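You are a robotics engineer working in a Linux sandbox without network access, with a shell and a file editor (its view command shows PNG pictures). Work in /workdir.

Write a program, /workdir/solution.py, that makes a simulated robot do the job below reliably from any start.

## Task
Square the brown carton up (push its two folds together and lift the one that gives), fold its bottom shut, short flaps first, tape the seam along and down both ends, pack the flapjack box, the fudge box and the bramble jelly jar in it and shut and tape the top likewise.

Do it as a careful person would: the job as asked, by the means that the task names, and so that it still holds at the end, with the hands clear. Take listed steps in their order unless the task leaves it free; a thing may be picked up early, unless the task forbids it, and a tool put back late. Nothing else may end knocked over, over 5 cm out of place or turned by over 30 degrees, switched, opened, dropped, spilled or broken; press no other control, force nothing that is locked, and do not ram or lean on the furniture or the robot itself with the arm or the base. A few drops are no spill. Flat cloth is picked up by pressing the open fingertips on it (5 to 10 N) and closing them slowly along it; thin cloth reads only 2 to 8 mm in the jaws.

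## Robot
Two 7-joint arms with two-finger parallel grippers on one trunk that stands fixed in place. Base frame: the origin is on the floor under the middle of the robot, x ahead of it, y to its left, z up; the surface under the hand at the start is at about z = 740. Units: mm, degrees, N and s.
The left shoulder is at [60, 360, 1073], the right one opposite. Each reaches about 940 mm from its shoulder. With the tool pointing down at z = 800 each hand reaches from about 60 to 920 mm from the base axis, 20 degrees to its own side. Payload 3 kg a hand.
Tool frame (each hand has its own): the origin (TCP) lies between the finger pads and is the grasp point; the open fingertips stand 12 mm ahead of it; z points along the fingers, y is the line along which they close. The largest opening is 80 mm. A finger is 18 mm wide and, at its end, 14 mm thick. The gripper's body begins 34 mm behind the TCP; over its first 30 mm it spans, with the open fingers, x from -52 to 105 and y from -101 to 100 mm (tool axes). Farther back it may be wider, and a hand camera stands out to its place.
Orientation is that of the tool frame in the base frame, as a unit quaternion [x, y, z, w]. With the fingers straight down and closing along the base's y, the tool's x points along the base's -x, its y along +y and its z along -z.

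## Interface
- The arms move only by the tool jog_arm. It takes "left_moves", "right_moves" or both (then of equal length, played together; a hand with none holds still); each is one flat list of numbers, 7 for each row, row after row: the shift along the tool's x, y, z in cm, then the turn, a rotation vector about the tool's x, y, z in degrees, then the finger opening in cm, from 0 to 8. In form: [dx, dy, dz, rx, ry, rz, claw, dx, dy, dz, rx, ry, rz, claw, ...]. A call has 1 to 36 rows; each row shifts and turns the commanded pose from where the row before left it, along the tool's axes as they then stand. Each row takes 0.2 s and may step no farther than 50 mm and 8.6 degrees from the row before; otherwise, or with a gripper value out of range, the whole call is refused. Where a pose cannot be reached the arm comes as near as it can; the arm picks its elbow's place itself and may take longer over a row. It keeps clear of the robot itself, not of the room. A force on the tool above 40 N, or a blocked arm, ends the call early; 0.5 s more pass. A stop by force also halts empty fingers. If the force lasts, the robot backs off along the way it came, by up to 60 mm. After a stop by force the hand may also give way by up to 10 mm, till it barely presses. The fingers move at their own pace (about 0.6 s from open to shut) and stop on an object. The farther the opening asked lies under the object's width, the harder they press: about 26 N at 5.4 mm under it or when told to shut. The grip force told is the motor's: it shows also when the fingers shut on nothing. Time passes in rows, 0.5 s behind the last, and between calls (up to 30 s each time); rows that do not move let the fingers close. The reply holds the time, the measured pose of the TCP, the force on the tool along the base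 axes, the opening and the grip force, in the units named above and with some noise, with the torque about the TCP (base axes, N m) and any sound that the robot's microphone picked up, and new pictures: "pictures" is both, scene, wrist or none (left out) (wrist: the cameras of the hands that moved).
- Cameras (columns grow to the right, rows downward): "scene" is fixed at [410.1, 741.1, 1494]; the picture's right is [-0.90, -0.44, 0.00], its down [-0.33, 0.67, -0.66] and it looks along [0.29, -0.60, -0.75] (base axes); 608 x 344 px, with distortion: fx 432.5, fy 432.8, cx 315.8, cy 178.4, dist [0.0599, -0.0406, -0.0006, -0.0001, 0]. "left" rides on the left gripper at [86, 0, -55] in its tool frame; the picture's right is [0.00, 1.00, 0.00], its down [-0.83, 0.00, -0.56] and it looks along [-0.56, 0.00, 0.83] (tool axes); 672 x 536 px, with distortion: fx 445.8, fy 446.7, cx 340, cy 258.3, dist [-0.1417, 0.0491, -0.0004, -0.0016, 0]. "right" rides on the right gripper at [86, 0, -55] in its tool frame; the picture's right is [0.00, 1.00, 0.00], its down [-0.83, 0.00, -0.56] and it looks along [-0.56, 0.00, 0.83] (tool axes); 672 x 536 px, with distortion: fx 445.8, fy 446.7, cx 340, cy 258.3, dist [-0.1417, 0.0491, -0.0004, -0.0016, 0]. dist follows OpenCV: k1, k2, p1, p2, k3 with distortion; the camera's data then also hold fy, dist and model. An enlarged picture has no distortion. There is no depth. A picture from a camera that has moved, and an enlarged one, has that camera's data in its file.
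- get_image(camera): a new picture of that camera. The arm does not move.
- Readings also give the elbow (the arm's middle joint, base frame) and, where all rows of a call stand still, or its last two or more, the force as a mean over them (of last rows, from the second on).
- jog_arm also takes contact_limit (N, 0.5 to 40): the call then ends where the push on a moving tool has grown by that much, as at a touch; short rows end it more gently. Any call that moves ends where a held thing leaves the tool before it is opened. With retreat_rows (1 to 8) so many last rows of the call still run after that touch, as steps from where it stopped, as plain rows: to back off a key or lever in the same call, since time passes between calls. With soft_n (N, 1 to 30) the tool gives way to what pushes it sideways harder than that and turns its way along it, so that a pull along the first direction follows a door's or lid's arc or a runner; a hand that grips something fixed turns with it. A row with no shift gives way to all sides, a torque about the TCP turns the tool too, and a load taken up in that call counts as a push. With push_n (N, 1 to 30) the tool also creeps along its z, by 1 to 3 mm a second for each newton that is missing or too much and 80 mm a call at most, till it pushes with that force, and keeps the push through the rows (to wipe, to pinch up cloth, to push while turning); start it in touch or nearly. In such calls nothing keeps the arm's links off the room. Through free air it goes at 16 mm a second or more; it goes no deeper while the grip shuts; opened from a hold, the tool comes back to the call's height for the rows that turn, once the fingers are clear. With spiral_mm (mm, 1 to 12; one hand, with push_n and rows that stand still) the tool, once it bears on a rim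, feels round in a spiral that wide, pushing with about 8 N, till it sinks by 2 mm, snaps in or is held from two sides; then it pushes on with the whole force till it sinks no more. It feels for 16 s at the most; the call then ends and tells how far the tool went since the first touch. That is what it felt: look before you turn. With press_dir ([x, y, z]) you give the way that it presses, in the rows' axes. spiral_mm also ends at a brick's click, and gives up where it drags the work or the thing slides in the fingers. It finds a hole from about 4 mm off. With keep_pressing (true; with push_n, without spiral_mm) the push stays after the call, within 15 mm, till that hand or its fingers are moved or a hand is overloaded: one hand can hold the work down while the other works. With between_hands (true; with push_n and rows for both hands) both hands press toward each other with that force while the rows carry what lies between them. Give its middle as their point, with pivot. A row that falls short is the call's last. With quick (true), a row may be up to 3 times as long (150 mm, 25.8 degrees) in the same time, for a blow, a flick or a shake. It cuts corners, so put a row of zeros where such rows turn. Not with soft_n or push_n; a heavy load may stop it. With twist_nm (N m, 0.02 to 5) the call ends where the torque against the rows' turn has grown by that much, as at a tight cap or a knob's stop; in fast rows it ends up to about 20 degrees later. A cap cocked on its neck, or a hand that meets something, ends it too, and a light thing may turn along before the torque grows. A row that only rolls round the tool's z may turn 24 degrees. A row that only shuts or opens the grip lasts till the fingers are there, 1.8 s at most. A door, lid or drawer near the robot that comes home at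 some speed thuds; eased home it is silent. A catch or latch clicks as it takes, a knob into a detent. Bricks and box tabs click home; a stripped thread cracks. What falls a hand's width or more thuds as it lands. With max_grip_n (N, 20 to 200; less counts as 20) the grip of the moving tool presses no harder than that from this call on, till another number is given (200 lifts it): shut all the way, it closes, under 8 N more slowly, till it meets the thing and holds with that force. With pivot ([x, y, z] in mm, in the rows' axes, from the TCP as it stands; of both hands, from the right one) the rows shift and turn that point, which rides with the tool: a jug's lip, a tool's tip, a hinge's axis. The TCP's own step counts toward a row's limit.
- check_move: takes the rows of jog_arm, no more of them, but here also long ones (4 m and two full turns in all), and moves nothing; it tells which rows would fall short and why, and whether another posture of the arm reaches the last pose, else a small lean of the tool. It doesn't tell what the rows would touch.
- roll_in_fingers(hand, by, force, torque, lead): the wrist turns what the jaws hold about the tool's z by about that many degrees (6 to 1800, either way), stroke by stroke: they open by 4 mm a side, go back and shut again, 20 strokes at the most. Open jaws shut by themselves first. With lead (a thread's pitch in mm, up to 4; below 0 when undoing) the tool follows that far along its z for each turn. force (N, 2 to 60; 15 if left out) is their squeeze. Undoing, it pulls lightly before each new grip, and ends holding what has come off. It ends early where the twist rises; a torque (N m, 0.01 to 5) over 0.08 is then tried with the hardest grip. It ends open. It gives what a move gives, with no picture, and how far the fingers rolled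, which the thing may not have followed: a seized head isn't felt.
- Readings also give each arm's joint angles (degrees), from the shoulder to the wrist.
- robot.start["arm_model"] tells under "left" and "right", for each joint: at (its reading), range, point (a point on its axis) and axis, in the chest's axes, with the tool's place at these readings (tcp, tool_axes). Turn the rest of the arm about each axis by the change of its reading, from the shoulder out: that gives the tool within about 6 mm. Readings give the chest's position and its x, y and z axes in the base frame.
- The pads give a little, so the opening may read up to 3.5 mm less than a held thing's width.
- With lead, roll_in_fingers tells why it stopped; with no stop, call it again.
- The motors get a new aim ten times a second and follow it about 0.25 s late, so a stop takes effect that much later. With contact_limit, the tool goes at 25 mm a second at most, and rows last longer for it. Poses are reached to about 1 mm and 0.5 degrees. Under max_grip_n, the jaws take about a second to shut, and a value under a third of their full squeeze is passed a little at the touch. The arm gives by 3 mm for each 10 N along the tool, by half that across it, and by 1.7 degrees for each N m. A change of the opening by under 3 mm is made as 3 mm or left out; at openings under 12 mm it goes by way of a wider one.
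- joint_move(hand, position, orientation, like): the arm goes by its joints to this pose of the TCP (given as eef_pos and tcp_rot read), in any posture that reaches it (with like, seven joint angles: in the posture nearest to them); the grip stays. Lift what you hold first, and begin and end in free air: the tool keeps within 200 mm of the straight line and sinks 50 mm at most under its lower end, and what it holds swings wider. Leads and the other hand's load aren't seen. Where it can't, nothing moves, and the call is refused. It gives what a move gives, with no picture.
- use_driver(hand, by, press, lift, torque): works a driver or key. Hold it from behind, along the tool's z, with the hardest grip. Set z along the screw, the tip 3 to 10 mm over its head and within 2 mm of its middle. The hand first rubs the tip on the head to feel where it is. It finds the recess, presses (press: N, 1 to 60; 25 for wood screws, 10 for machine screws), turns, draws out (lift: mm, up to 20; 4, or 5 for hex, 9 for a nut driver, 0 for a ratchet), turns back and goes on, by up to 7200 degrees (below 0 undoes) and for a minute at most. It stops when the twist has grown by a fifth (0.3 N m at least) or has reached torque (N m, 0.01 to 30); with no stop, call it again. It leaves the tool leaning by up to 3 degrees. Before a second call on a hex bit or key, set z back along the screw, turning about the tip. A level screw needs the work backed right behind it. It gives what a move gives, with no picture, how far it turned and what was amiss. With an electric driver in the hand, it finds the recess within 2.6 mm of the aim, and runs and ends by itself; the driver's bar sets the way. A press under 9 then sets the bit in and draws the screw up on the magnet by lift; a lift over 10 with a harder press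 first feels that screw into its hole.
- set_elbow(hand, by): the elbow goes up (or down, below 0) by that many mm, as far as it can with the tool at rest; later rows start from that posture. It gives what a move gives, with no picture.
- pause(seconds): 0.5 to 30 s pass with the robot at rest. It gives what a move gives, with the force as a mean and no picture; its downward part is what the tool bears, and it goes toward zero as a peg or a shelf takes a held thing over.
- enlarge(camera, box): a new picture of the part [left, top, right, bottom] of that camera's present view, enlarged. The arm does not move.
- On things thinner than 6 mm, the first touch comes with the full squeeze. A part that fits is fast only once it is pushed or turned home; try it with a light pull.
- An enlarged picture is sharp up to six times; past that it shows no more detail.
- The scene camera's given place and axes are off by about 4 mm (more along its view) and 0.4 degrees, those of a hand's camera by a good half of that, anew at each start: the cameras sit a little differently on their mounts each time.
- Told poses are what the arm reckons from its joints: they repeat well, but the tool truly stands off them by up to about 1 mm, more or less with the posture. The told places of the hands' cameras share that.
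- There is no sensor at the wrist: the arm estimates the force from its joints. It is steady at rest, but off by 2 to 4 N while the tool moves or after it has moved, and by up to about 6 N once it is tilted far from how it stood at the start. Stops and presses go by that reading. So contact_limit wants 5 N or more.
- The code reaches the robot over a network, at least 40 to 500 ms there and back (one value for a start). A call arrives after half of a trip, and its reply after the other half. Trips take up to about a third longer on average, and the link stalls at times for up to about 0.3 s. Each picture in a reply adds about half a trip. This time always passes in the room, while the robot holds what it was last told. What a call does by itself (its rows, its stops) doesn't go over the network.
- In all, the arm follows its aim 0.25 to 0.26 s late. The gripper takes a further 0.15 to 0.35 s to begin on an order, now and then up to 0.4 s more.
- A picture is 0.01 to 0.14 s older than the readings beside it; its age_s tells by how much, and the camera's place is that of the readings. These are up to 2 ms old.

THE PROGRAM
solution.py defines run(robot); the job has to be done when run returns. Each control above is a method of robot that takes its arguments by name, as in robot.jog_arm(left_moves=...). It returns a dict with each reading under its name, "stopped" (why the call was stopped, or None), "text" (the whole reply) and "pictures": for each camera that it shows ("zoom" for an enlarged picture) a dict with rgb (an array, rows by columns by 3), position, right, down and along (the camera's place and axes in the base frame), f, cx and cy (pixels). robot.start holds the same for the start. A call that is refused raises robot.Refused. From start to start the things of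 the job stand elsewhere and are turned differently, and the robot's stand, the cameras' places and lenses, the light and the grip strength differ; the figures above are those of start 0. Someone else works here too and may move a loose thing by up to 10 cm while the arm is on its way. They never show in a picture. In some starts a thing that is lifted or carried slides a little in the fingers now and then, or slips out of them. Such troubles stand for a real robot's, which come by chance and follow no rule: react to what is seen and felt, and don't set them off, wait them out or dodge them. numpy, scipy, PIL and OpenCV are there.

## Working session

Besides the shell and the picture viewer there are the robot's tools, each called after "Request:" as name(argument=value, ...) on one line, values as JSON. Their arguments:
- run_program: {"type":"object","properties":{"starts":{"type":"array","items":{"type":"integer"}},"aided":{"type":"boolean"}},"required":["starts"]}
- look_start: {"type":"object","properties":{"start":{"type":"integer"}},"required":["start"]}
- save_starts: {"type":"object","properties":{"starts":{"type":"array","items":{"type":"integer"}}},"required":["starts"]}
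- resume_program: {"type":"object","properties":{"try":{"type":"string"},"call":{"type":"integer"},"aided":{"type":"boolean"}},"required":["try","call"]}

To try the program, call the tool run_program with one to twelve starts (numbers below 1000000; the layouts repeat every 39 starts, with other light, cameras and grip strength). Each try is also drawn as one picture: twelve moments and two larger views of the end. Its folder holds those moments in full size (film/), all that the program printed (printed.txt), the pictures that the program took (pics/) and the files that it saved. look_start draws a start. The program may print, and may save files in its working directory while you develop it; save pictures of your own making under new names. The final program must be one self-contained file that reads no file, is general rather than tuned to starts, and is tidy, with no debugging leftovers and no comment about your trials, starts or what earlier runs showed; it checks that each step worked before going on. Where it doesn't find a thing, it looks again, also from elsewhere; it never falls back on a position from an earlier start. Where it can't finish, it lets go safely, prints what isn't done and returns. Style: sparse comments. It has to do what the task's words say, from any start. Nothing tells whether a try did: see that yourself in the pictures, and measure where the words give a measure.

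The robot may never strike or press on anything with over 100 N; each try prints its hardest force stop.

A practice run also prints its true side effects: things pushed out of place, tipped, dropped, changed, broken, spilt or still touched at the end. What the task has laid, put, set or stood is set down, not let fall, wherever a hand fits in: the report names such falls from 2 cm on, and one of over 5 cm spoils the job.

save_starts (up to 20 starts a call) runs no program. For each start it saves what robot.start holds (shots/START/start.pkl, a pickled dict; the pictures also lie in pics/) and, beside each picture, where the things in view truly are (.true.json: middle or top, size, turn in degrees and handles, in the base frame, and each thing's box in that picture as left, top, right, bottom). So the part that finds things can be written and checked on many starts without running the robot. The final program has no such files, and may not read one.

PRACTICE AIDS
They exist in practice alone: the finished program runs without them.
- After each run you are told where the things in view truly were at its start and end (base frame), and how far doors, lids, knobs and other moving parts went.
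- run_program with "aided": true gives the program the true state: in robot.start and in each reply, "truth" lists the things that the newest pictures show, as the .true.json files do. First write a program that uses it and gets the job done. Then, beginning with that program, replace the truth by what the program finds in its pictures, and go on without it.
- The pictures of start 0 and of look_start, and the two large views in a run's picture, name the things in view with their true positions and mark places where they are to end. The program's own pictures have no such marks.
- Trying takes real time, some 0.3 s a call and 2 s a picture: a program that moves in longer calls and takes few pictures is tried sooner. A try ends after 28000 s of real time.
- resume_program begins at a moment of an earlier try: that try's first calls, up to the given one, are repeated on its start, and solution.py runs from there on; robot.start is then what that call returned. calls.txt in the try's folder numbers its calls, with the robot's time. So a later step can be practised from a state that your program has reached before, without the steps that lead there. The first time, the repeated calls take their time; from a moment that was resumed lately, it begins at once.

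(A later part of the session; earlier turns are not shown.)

```bash
cd /workdir && wc -l src/*.py dev/*.py && ls
```

```text
  156 src/10_geom.py
  128 src/20_arm.py
  146 src/30_bot.py
  102 src/35_things.py
  536 src/50_job.py
   46 dev/cam.py
   64 dev/dry.py
    2 dev/e.py
   21 dev/e1.py
    2 dev/e_full.py
  111 dev/hook.py
   36 dev/kin.py
   42 dev/lib0.py
  109 dev/lib1.py
   16 dev/montage.py
   90 dev/plan.py
   23 dev/sv.py
 1630 total
__pycache__
dev
pics
runs
shots
solution.py
src
start0
tmp
```

```bash
cd /workdir && cat src/10_geom.py src/20_arm.py
```

```text
"""Square a carton up, shut and tape its bottom, pack three goods, shut and tape its top."""
import collections
import itertools
from functools import partial

import cv2
import numpy as np
from scipy.optimize import least_squares
from scipy.spatial.transform import Rotation

X, Y, Z = np.eye(3)
ORIGIN = np.eye(4)
HANDS = ('left', 'right')
SIDE = {'left': 1, 'right': -1}
OTHER = {'left': 'right', 'right': 'left'}
inv = np.linalg.inv


class Trouble(Exception):
    pass


class Dropped(Trouble):
    pass


class NoWay(Trouble):
    pass


# Geometry. A pose is a 4 x 4 matrix; lengths are in mm, angles in degrees.

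def vec(*a):
    return np.array(a, float)


def sin(a):
    return np.sin(np.radians(a))


def cos(a):
    return np.cos(np.radians(a))


def unit(v):
    return np.asarray(v, float) / np.linalg.norm(v)


def wrap(a, period=360):
    return (a + period / 2) % period - period / 2


def pose(p=(0, 0, 0), R=np.eye(3)):
    T = ORIGIN.copy()
    T[:3, :3], T[:3, 3] = R, p
    return T


def shift(*p):
    return pose(np.hstack(p))


def turn(axis, angle):
    return pose(R=cv2.Rodrigues(axis * np.radians(angle))[0])


def facing(z, x):
    z = unit(z)
    x = unit(x - z * (z @ x))
    return pose(R=np.column_stack([x, np.cross(z, x), z]))


def planar(x, y, yaw, z=0):
    return shift(x, y, z) @ turn(Z, yaw)


def yaw_of(T):
    return np.degrees(np.arctan2(T[1, 0], T[0, 0]))


def apply(T, P):
    return np.asarray(P, float) @ T[:3, :3].T + T[:3, 3]


def rotvec(A, B):
    return cv2.Rodrigues(A[:3, :3].T @ B[:3, :3])[0].ravel()


def blend(A, B, t):
    return pose(A[:3, 3] + t * (B[:3, 3] - A[:3, 3]), A[:3, :3] @ cv2.Rodrigues(t * rotvec(A, B))[0])


def raised(T, z):
    T = T.copy()
    T[2, 3] = z
    return T


def corners(lo, hi):
    return np.array(list(itertools.product(*zip(lo, hi))), float)


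def dense(paths, step, swing):
    """Cuts paths of equal length into steps together; also gives each step's leg."""
    out, legs = {h: [p[0]] for h, p in paths.items()}, [0]
    for k in range(1, len(next(iter(paths.values())))):
        n = max(max(np.linalg.norm(p[k][:3, 3] - p[k - 1][:3, 3]) / step,
                    np.degrees(np.linalg.norm(rotvec(p[k - 1], p[k]))) / swing) for p in paths.values())
        n = max(1, int(np.ceil(n)))
        legs += [k] * n
        for h, p in paths.items():
            out[h] += [blend(p[k - 1], p[k], i / n) for i in range(1, n + 1)]
    return out, legs


class Box:
    def __init__(self, T, lo, hi):
        self.pose, self.lo, self.hi = T, vec(*lo), vec(*hi)

    def corners(self):
        return apply(self.pose, corners(self.lo, self.hi))

    def beyond(self, P):
        return np.maximum(self.lo[:, None] - P, P - self.hi[:, None])

    def distance(self, P):
        back = self.pose[:3, :3].T
        d = self.beyond(back @ P.reshape(-1, 3).T - back @ self.pose[:3, 3:])
        return (np.sqrt((np.maximum(d, 0) ** 2).sum(0)) + np.minimum(d.max(0), 0)).reshape(P.shape[:-1])

    def points(self, step):
        ticks = [np.linspace(a, b, int((b - a) / step) + 2) for a, b in zip(self.lo, self.hi)]
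        P = apply(self.pose, np.stack(np.meshgrid(*ticks), -1).reshape(-1, 3))
        return P[np.abs(self.distance(P)) < step / 4]


class Can(Box):
    def __init__(self, T, radius, bottom, top):
        super().__init__(T, (-radius, -radius, bottom), (radius, radius, top))

    def corners(self):
        r = self.hi[0]
        return apply(self.pose, [(r * cos(a), r * sin(a), z) for z in (self.lo[2], self.hi[2]) for a in range(0, 360, 12)])

    def beyond(self, P):
        return np.stack([np.hypot(P[0], P[1]) - self.hi[0], super().beyond(P)[2]])


def margin(points, path, solids):
    """How near the points come to the solids while they ride along the path."""
    P = np.array([apply(T, points) for T in dense({0: path}, 20, 12)[0][0]])
    return min([s.distance(P).min() for s in solids], default=np.inf)


def apart(A, B):
    return np.linalg.norm(A[:2, 3] - B[:2, 3]) + 2.5 * abs(wrap(yaw_of(A) - yaw_of(B)))

# The arms: kinematics, and the choice of a posture that keeps the links off the room.

LINKS = np.array([turn(X, twist) @ shift(a, 0, d) for a, d, twist in (
    (0, 0, 0), (0, 0, -90), (0, 316, 90), (82.5, 0, 90), (-82.5, 384, -90), (0, 0, 90), (88, 0, 90))])
SIGNS = {'left': vec(-1, 1, -1, -1, -1, -1, -1), 'right': vec(1, 1, 1, -1, 1, -1, 1)}
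ZERO = vec(0, 0, 0, 0, 0, 180, 0)
LOWEST, HIGHEST = vec(-164, -99, -164, 6, -164, -33, -209), vec(164, 99, 164, 174, 164, 179, 119)
FLANGE = 207
# Balls round the links: link, centre, radius.
BALLS = np.array([
    (1, 0, -120, 0, 62), (1, 0, -170, 0, 62), (2, 0, 0, -100, 62), (2, 0, 0, -55, 57), (2, 82, 60, 0, 56),
    (2, 82, 20, 0, 56), (3, 0, 0, 20, 56), (3, 0, 0, 60, 56), (3, -82, 95, 0, 58), (3, -82, 55, 0, 56),
    (4, 0, 0, -220, 56), (4, 0, 50, -180, 46), (4, 0, 80, -130, 36), (4, 0, 85, -70, 40), (4, 0, 82, 0, 52),
    (4, 0, 30, 0, 52), (5, 0, 0, 9, 52), (5, 88, 35, 0, 48), (5, 88, -15, 0, 48), (5, 45, 0, 0, 50)], float)
# Balls in the tool frame.
HAND_BALLS = [(0, 0, -130, 48), (0, 0, -165, 46), (0, -62, -128, 26), (0, 90, -115, 15), (88, 0, -64, 20), (-41, 0, -62, 18)]
HAND_BALLS += [(0, y, z, 21) for y in range(-80, 81, 40) for z in (-54, -88)]
FINGER_BALLS = [(0, y, -3, 15) for y in (-45, 0, 45)]
SEEDS = np.array([(a, b, c, 100, e, 70, -45) for a in (-70, -35, 0, 35, 70, 100) for b in (-25, 25, 60)
                  for c in range(-90, 91, 30) for e in (0, 80, -80)], float)
DETOURS = np.random.default_rng(0).normal(size=(50, 7)) * np.linspace(0, 1, 50)[:, None] * [40, 40, 40, 40, 30, 30, 0]


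class Arm:
    def __init__(self, hand, shoulder):
        self.sign, self.shoulder = SIGNS[hand], shoulder
        self.carry([])

    def carry(self, load):
        self.loaded = bool(load)
        balls = np.vstack([BALLS] + [(6, -x, -y, z + FLANGE, r) for x, y, z, r in HAND_BALLS + load + FINGER_BALLS])
        self.centres = np.column_stack([np.kron(np.arange(7) == link, (x, y, z, 1)) for link, x, y, z, _ in balls])
        self.radii = balls[:, 4]

    def frames(self, Q):
        Q = np.radians(np.atleast_2d(Q) * self.sign + ZERO)
        T = np.tile(LINKS, (len(Q), 1, 1, 1))
        c, s, x, y = np.cos(Q)[..., None], np.sin(Q)[..., None], LINKS[..., 0], LINKS[..., 1]
        T[..., 0], T[..., 1] = c * x + s * y, c * y - s * x
        T[:, 0, :3, 3] += self.shoulder
        for j in range(1, 7):
            T[:, j] = T[:, j - 1] @ T[:, j]
        return T

    def tool(self, q):
        return self.frames(q)[0, 6] @ shift(0, 0, FLANGE) @ turn(Z, 180)

    def solve(self, Q, goal, rounds=3):
        """Least joint motion from each posture to the goal, as the robot does it in a jog."""
        Q = np.array(np.atleast_2d(Q), float)
        for k in range(rounds + 1):
            T = self.frames(Q)
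            tcp = T[:, 6, :3, 3] + FLANGE * T[:, 6, :3, 2]
            R = T[:, 6, :3, :3] * [-1, -1, 1]
            e = np.c_[(goal[:3, 3] - tcp) / 1000, Rotation.from_matrix(goal[:3, :3] @ R.transpose(0, 2, 1)).as_rotvec()]
            if k == rounds:
                return Q, 1000 * np.linalg.norm(e[:, :3], axis=1) + np.degrees(np.linalg.norm(e[:, 3:], axis=1))
            axes = T[:, :, :3, 2] * self.sign[:, None]
            Jt = np.concatenate([np.cross(axes, tcp[:, None] - T[:, :, :3, 3]) / 1000, axes], 2)
            d = (Jt @ np.linalg.solve(Jt.transpose(0, 2, 1) @ Jt + 2e-5 * np.eye(6), e[..., None]))[..., 0]
            Q += np.degrees(d * np.minimum(1, .35 / (np.abs(d).max(1, keepdims=True) + 1e-9)))

    def balls(self, Q):
        P = (self.frames(Q).transpose(0, 2, 1, 3).reshape(-1, 4, 28) @ self.centres).transpose(0, 2, 1)
        return P * np.c_[np.ones((len(self.radii), 3)), self.radii]

    def postures(self, goal):
        Q, miss = self.solve(SEEDS, goal, 14)
        middle = (LOWEST + HIGHEST) / 2
        Q = wrap(Q - middle) + middle
        Q = Q[(miss < .5) & (slack(Q) > .1)]
        return Q[np.unique(np.round(Q / 12), axis=0, return_index=True)[1]]

    def clearance(self, Q, boxes, count=None):
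        P = self.balls(Q)[:, :count]
        centres = P[..., :3].copy()
        return (np.min([b.distance(centres) for b in boxes], 0) - P[..., 3]).min(1)

    def follow(self, Q, path, boxes, count=len(BALLS)):
        """How well the path goes from each posture (1 is at ease, under 0 fails), and the joints at its corners."""
        worst, track = np.ones(len(Q)), [Q]
        poses, legs = dense({0: path}, 60, 12)
        for T, leg in zip(poses[0], legs):
            Q, alive = Q.copy(), worst > 0
            if alive.any():
                after, miss = self.solve(Q[alive], T)
                worst[alive] = np.min([worst[alive], self.clearance(after, boxes, count) / 30, slack(after), (after[:, 3] - 22) / 15,
                                       (45 - np.abs(after - Q[alive]).max(1)) / 15, np.where(miss > 1, -miss, 1)], 0)
                Q[alive] = after
            track[leg:] = [Q]
        return worst, np.stack(track, 1)

    def route(self, start, end, boxes):
        """A swing from posture to posture, straight or by way of a third: its score, stops and course."""
        vias = (start + end) / 2 + DETOURS
        for vias in (vias[:1], vias[slack(vias) > .2]):
            if len(vias):
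                course = np.concatenate([np.linspace(start, vias, 7, axis=1)[:, 1:], np.linspace(vias, end, 7, axis=1)[:, 1:]], 1)
                score = np.minimum(1, self.clearance(course.reshape(-1, 7), boxes).reshape(len(vias), -1).min(1) / 20)
                k = np.argmax(score - np.linalg.norm(vias - (start + end) / 2, axis=1) / 400)
                found = score[k], [end] if len(vias) == 1 else [vias[k], end], np.vstack([start, course[k]])
                if score[k] > .6:
                    break
        return found

    def ease(self, path, boxes):
        Q = self.postures(path[0])
        return self.follow(Q, path, boxes)[0].max() if len(Q) else -1


def hand_parts(opening):
    parts = [Box(ORIGIN, (-20, -101, -108), (20, 101, -34)), Box(ORIGIN, (-52, -16, -80), (-20, 16, -45)),
             Box(shift(88, 0, -64) @ turn(Y, -34), (-16, -14, -12), (16, 14, 9))]
    for T in (shift(0, opening / 2, 0), turn(Z, 180) @ shift(0, opening / 2, 0)):
        parts += [Box(T, (-9, 0, -6), (9, 14, 12)), Box(T, (-10, 0, -14), (10, 20, -6)), Box(T, (-11, 0, -34), (11, 26, -14))]
    return parts


def gap_between(A, B):
    """Least distance of two arms' balls, the fingers left out, moment by moment."""
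    A, B = A[..., :-len(FINGER_BALLS), None, :], B[..., None, :-len(FINGER_BALLS), :]
    return (np.sqrt(sum((A[..., k] - B[..., k]) ** 2 for k in range(3))) - A[..., 3] - B[..., 3]).min((-1, -2))


def slack(Q):
    return (np.minimum(Q - LOWEST, HIGHEST - Q) / [20, 20, 20, 8, 20, 20, 20]).min(-1)
```

```bash
cd /workdir && cat src/30_bot.py src/35_things.py
```

```text
# How an arm gets to a path: by a jog, or by swings to postures; with its balls while coming and along the path.
Way = collections.namedtuple('Way', 'score cost swings coming along')


class Bot:
    """The robot's controls in terms of poses in the base frame."""

    def __init__(self, robot):
        self.robot, self.now = robot, robot.start
        self.arm = {h: Arm(h, vec(60, 360 * SIDE[h], 1073)) for h in HANDS}
        self.aim = {h: self.measured(h) for h in HANDS}
        self.opening = {h: self.width(h) for h in HANDS}
        self.bias = {h: np.zeros(3) for h in HANDS}

    def call(self, name, **args):
        reply = getattr(self.robot, name)(**args)
        if 'left_eef_pos' in reply:
            self.now = reply
        return reply

    def measured(self, h):
        return pose(self.now[h + '_eef_pos'], Rotation.from_quat(self.now[h + '_tcp_rot']).as_matrix())

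    def width(self, h):
        return self.now[h + '_gripper_width']

    def joints(self, h):
        return vec(*self.now[h + '_joint angles'])

    def force(self, h):
        return vec(*self.now[h + '_contact_force']) - self.bias[h]

    def wait(self, seconds):
        self.call('pause', seconds=float(seconds))

    def tare(self):
        self.bias = {h: vec(*self.now[h + '_contact_force']) for h in HANDS}

    def move(self, paths, grip=None, step=45, swing=8, **options):
        """Plays the paths together. False if a touch that was asked for ended it early."""
        self.opening.update(grip or {})
        count = max(len(p) for p in paths.values())
        paths = {h: [self.aim[h]] + list(p) + [p[-1]] * (count - len(p)) for h, p in paths.items()}
        poses, legs = dense(paths, step, swing)
        for first in range(0, len(legs) - 1, 36):
            last = min(first + 36, len(legs) - 1)
            rows = {h + '_moves': [float(v) for A, B in zip(p[first:last], p[first + 1:last + 1])
                                   for v in (*apply(inv(A), B[:3, 3]) / 10, *np.degrees(rotvec(A, B)),
                                             min(8, self.opening[h] / 10))] for h, p in poses.items()}
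            reply = self.call('jog_arm', **rows, **options)
            short = any('out of reach' in key for key in reply)
            for h, p in poses.items():
                self.aim[h] = self.measured(h) if reply['stopped'] or short else p[last]
            if short:
                raise Trouble('a hand did not reach its place')
            if 'as much as was asked' in (reply['stopped'] or ''):
                return False
            self.check(reply)
        return True

    def go(self, h, *path, grip=None, **options):
        return self.move({h: path}, None if grip is None else {h: grip}, **options)

    def ways(self, h, path, boxes, lasting):
        arm, here, found = self.arm[h], self.joints(h), []
        if path is None:
            return [Way(1, 0, [], arm.balls([here, here]), arm.balls(here))]
        first, track = arm.follow(here[None], [self.aim[h], path[0]], boxes, None)
        if first[0] > 0:
            score, track = arm.follow(track[:, -1], path, lasting)
            found.append(Way(min(score[0], 2 * first[0]), 0, [], arm.balls(np.linspace(here, track[0, 0], 10)), arm.balls(track[0])))
        Q = arm.postures(path[0])
        if len(Q):
            score, track = arm.follow(Q, path, lasting)
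            cost = .1 + np.linalg.norm(Q - here, axis=1) / 1400
            order = [i for i in np.argsort(2 * cost - score) if score[i] > 0]
            for i in order[::1 + len(order) // 10]:
                clear, stops, course = arm.route(here, Q[i], boxes)
                found.append(Way(min(score[i], clear), cost[i] * len(stops), stops, arm.balls(course), arm.balls(track[i])))
        return [w for w in found if w.score > 0]

    def choose(self, plan, boxes, lasting):
        """The score of a plan (a path for one hand or both), and the hands' ways to it in the order in which they go."""
        best = -np.inf, 0, None
        for a, b in itertools.product(*[self.ways(h, plan.get(h), boxes, lasting) for h in HANDS]):
            if min(a.score, b.score) - a.cost - b.cost > best[0]:
                n = min(len(a.along), len(b.along)) if len(plan) == 2 else None
                coming = [min(gap_between(p.coming[1:], q.coming[0]).min(), gap_between(p.coming[-1], q.coming[1:]).min())
                          for p, q in ((a, b), (b, a))]
                score = min(a.score, b.score, gap_between(a.along[:n], b.along[:n]).min() / 35, max(coming) / 25)
                if score > 0 and score - a.cost - b.cost > best[0]:
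                    best = score - a.cost - b.cost, score, list(zip(HANDS, (a, b)))[::1 if coming[0] >= coming[1] else -1]
        return best[1:]

    def ready(self, plans, grip, furniture, near, touched=(), moved=()):
        """Takes the first plan that goes easily, else the best, and brings the hands to its start. Gives its number.
        On the plan itself the hands may come to what is `touched`, and what is `moved` is out of the way."""
        tried, lasting = [], [*furniture, *near, *touched]
        for plan in plans:
            free = self.freedom(plan, grip, near)
            score, order = self.choose(plan, [*lasting, *moved], lasting) if free > 0 else (0, None)
            tried.append((min(score, free), order))
            if tried[-1][0] > .55:
                break
        k = int(np.argmax([score for score, _ in tried]))
        (score, order), plan = tried[k], plans[k]
        self.note('ready', k, [round(float(t[0]), 2) for t in tried], order and [(h[0], *[ii(q) for q in w.swings]) for h, w in order if h in plan])
        if score <= 0:
            raise NoWay('the arms have no way to their next move')
        for h, way in order:
            if h in plan:
                self.opening[h] = grip.get(h, self.opening[h])
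                for joints in way.swings:
                    self.swing_to(h, plan[h][0] if joints is way.swings[-1] else self.arm[h].tool(joints), joints)
                if not way.swings:
                    self.go(h, plan[h][0])
        return k

    def freedom(self, plan, grip, near):
        """How well the hands themselves keep off the near things."""
        return min(margin(np.vstack([part.points(12) for part in hand_parts(grip.get(h, self.opening[h]))]), path, near) / 8
                   for h, path in plan.items()) if near else 1

    def swing_to(self, h, T, joints, splits=2):
        """A swing that the robot refuses is made in halves."""
        try:
            reply = self.call('joint_move', hand=h, position=T[:3, 3].tolist(), like=joints.tolist(),
                              orientation=Rotation.from_matrix(T[:3, :3]).as_quat().tolist())
        except self.robot.Refused as refusal:
            self.note('refused', str(refusal)[:300])
            if not splits:
                raise Trouble('the %s arm found no way to its next move' % h) from None
            halfway = (self.joints(h) + joints) / 2
            self.swing_to(h, self.arm[h].tool(halfway), halfway, splits - 1)
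            return self.swing_to(h, T, joints, splits - 1)
        self.aim[h] = self.measured(h) if reply['stopped'] else T
        self.check(reply)

    def check(self, reply):
        if reply['stopped']:
            raise (Dropped if 'left the tool' in reply['stopped'] else Trouble)('a move was ' + reply['stopped'].split(';')[0])

    def note(self, *a):
        pass


# The things. A thing's pose lies on the board under its middle; its form holds what else is to be found about it.

# The carton: inner half length and half width, half heights of the walls, flap length, card thickness.
LENGTH, WIDTH, LONG_WALL, SHORT_WALL, FLAP, CARD = 115, 80, 50.5, 47, 80, 3.5
# The angles of the long and the short flaps.
OPEN, SPREAD, TUCKED, AJAR, SHUT = (0, 0), (-60, 0), (-60, 64), (44, 88), (90, 90)
BOARD_LEVEL, BOARD_SIZE = 752, (340, 800, 12)


class Thing:
    pose, form, doubt, slopes = None, (), (), (25, 45)

    def parts(self, T, form):
        raise NotImplementedError

    def solids(self):
        return [] if self.pose is None else self.parts(self.pose, self.form)


class Board(Thing):
    name, colour, height, range = 'packing board', 'blue', 0, 500

    def parts(self, T, form):
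        x, y, z = BOARD_SIZE
        return [Box(T, (-x / 2, -y / 2, -z), (x / 2, y / 2, 0))]


class Flat(Thing):
    """The carton as it comes; its pose is under the crease between the two walls that lie below."""
    name, colour, height, range = 'flat carton', 'brown', 0, 450

    def parts(self, T, form):
        x = LONG_WALL + FLAP
        return [Box(T, (-x, -2 * WIDTH, 0), (x, 2 * LENGTH, 2 * CARD))]


class Carton(Thing):
    """Its form: the shear, then the angles of the flaps that are up (or far, while it lies)."""
    name, colour, range, slopes = 'carton', 'brown', 400, (48, 35)

    def becomes(self, up, down=None, lying=False):
        self.up, self.down, self.lying = up, down or self.down, lying
        self.height = LENGTH + CARD if lying else LONG_WALL + (CARD if self.down == SHUT else FLAP)
        self.form = (self.form[0] if len(self.form) else 0, *up, *up)
        self.doubt = (4, *[.1 if angle >= 88 else 2 if angle == 0 else 10 for angle in up + up])

    @property
    def frame(self):
        return self.pose @ shift(0, 0, self.height)

    def parts(self, T, form):
        shear, walls, ups, downs = form[0], [], [], []
        T = T @ shift(0, 0, self.height) @ (turn(Y, 90) @ turn(Z, -shear) if self.lying else ORIGIN)
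        for k, angle in enumerate(form[1:]):
            side = T @ turn(Z, 180 * (k // 2))
            if k % 2:
                wall, half, high = side @ planar(LENGTH, 0, shear - 90), WIDTH, SHORT_WALL
            else:
                wall, half, high = side @ shift(-WIDTH * sin(shear), WIDTH * cos(shear), 0), LENGTH, LONG_WALL
            walls.append(Box(wall, (-half, 0, -high), (half, CARD, high)))
            for flaps, end, a in ((ups, wall, angle), (downs, wall @ turn(Y, 180), self.down[k % 2])):
                flaps.append(Box(end @ shift(0, 0, high) @ turn(X, a), (3 - half, 0, 0), (half - 3, CARD, FLAP)))
        return walls + ups + downs

    def solids(self):
        x, y, z = LENGTH + CARD, WIDTH + CARD, LONG_WALL + FLAP
        if self.lying:
            return [Box(self.frame, (-z, -y, -x), (z, y, x))]
        return [Box(self.frame, (-x, -y, -self.height), (x, y, LONG_WALL + CARD))] + super().solids()[4:8]


class Gun(Thing):
    name, colour, height, range = 'tape gun', 'orange', 29, 320

    def parts(self, T, form):
        T = T @ shift(0, 0, self.height)
        return [Can(T @ shift(35, 10, 0), 52.5, -24, 24), Box(T, (-153, -28, -15), (-25, -6, 15)),
                Can(T @ shift(141.5, -50.5, 0), 12, -26, 26)]


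class Good(Thing):
    """Its form: its two tilts and how much higher it stands."""
    form, doubt, range = (0, 0, 0), (.3, .3, .3), 260

    def __init__(self, name, colour, *size):
        self.name, self.colour, self.size, self.height = name, colour, vec(*size), size[2] / 2

    def middle(self, T, form):
        return T @ shift(0, 0, self.height + form[2]) @ turn(X, form[0]) @ turn(Y, form[1])

    def parts(self, T, form):
        return [Box(self.middle(T, form), -self.size / 2, self.size / 2)]


class Jar(Good):
    def parts(self, T, form):
        return [Can(self.middle(T, form), self.size[0] / 2, -self.height, self.height)]

    @property
    def lying(self):
        return self.form[1] > 45
```

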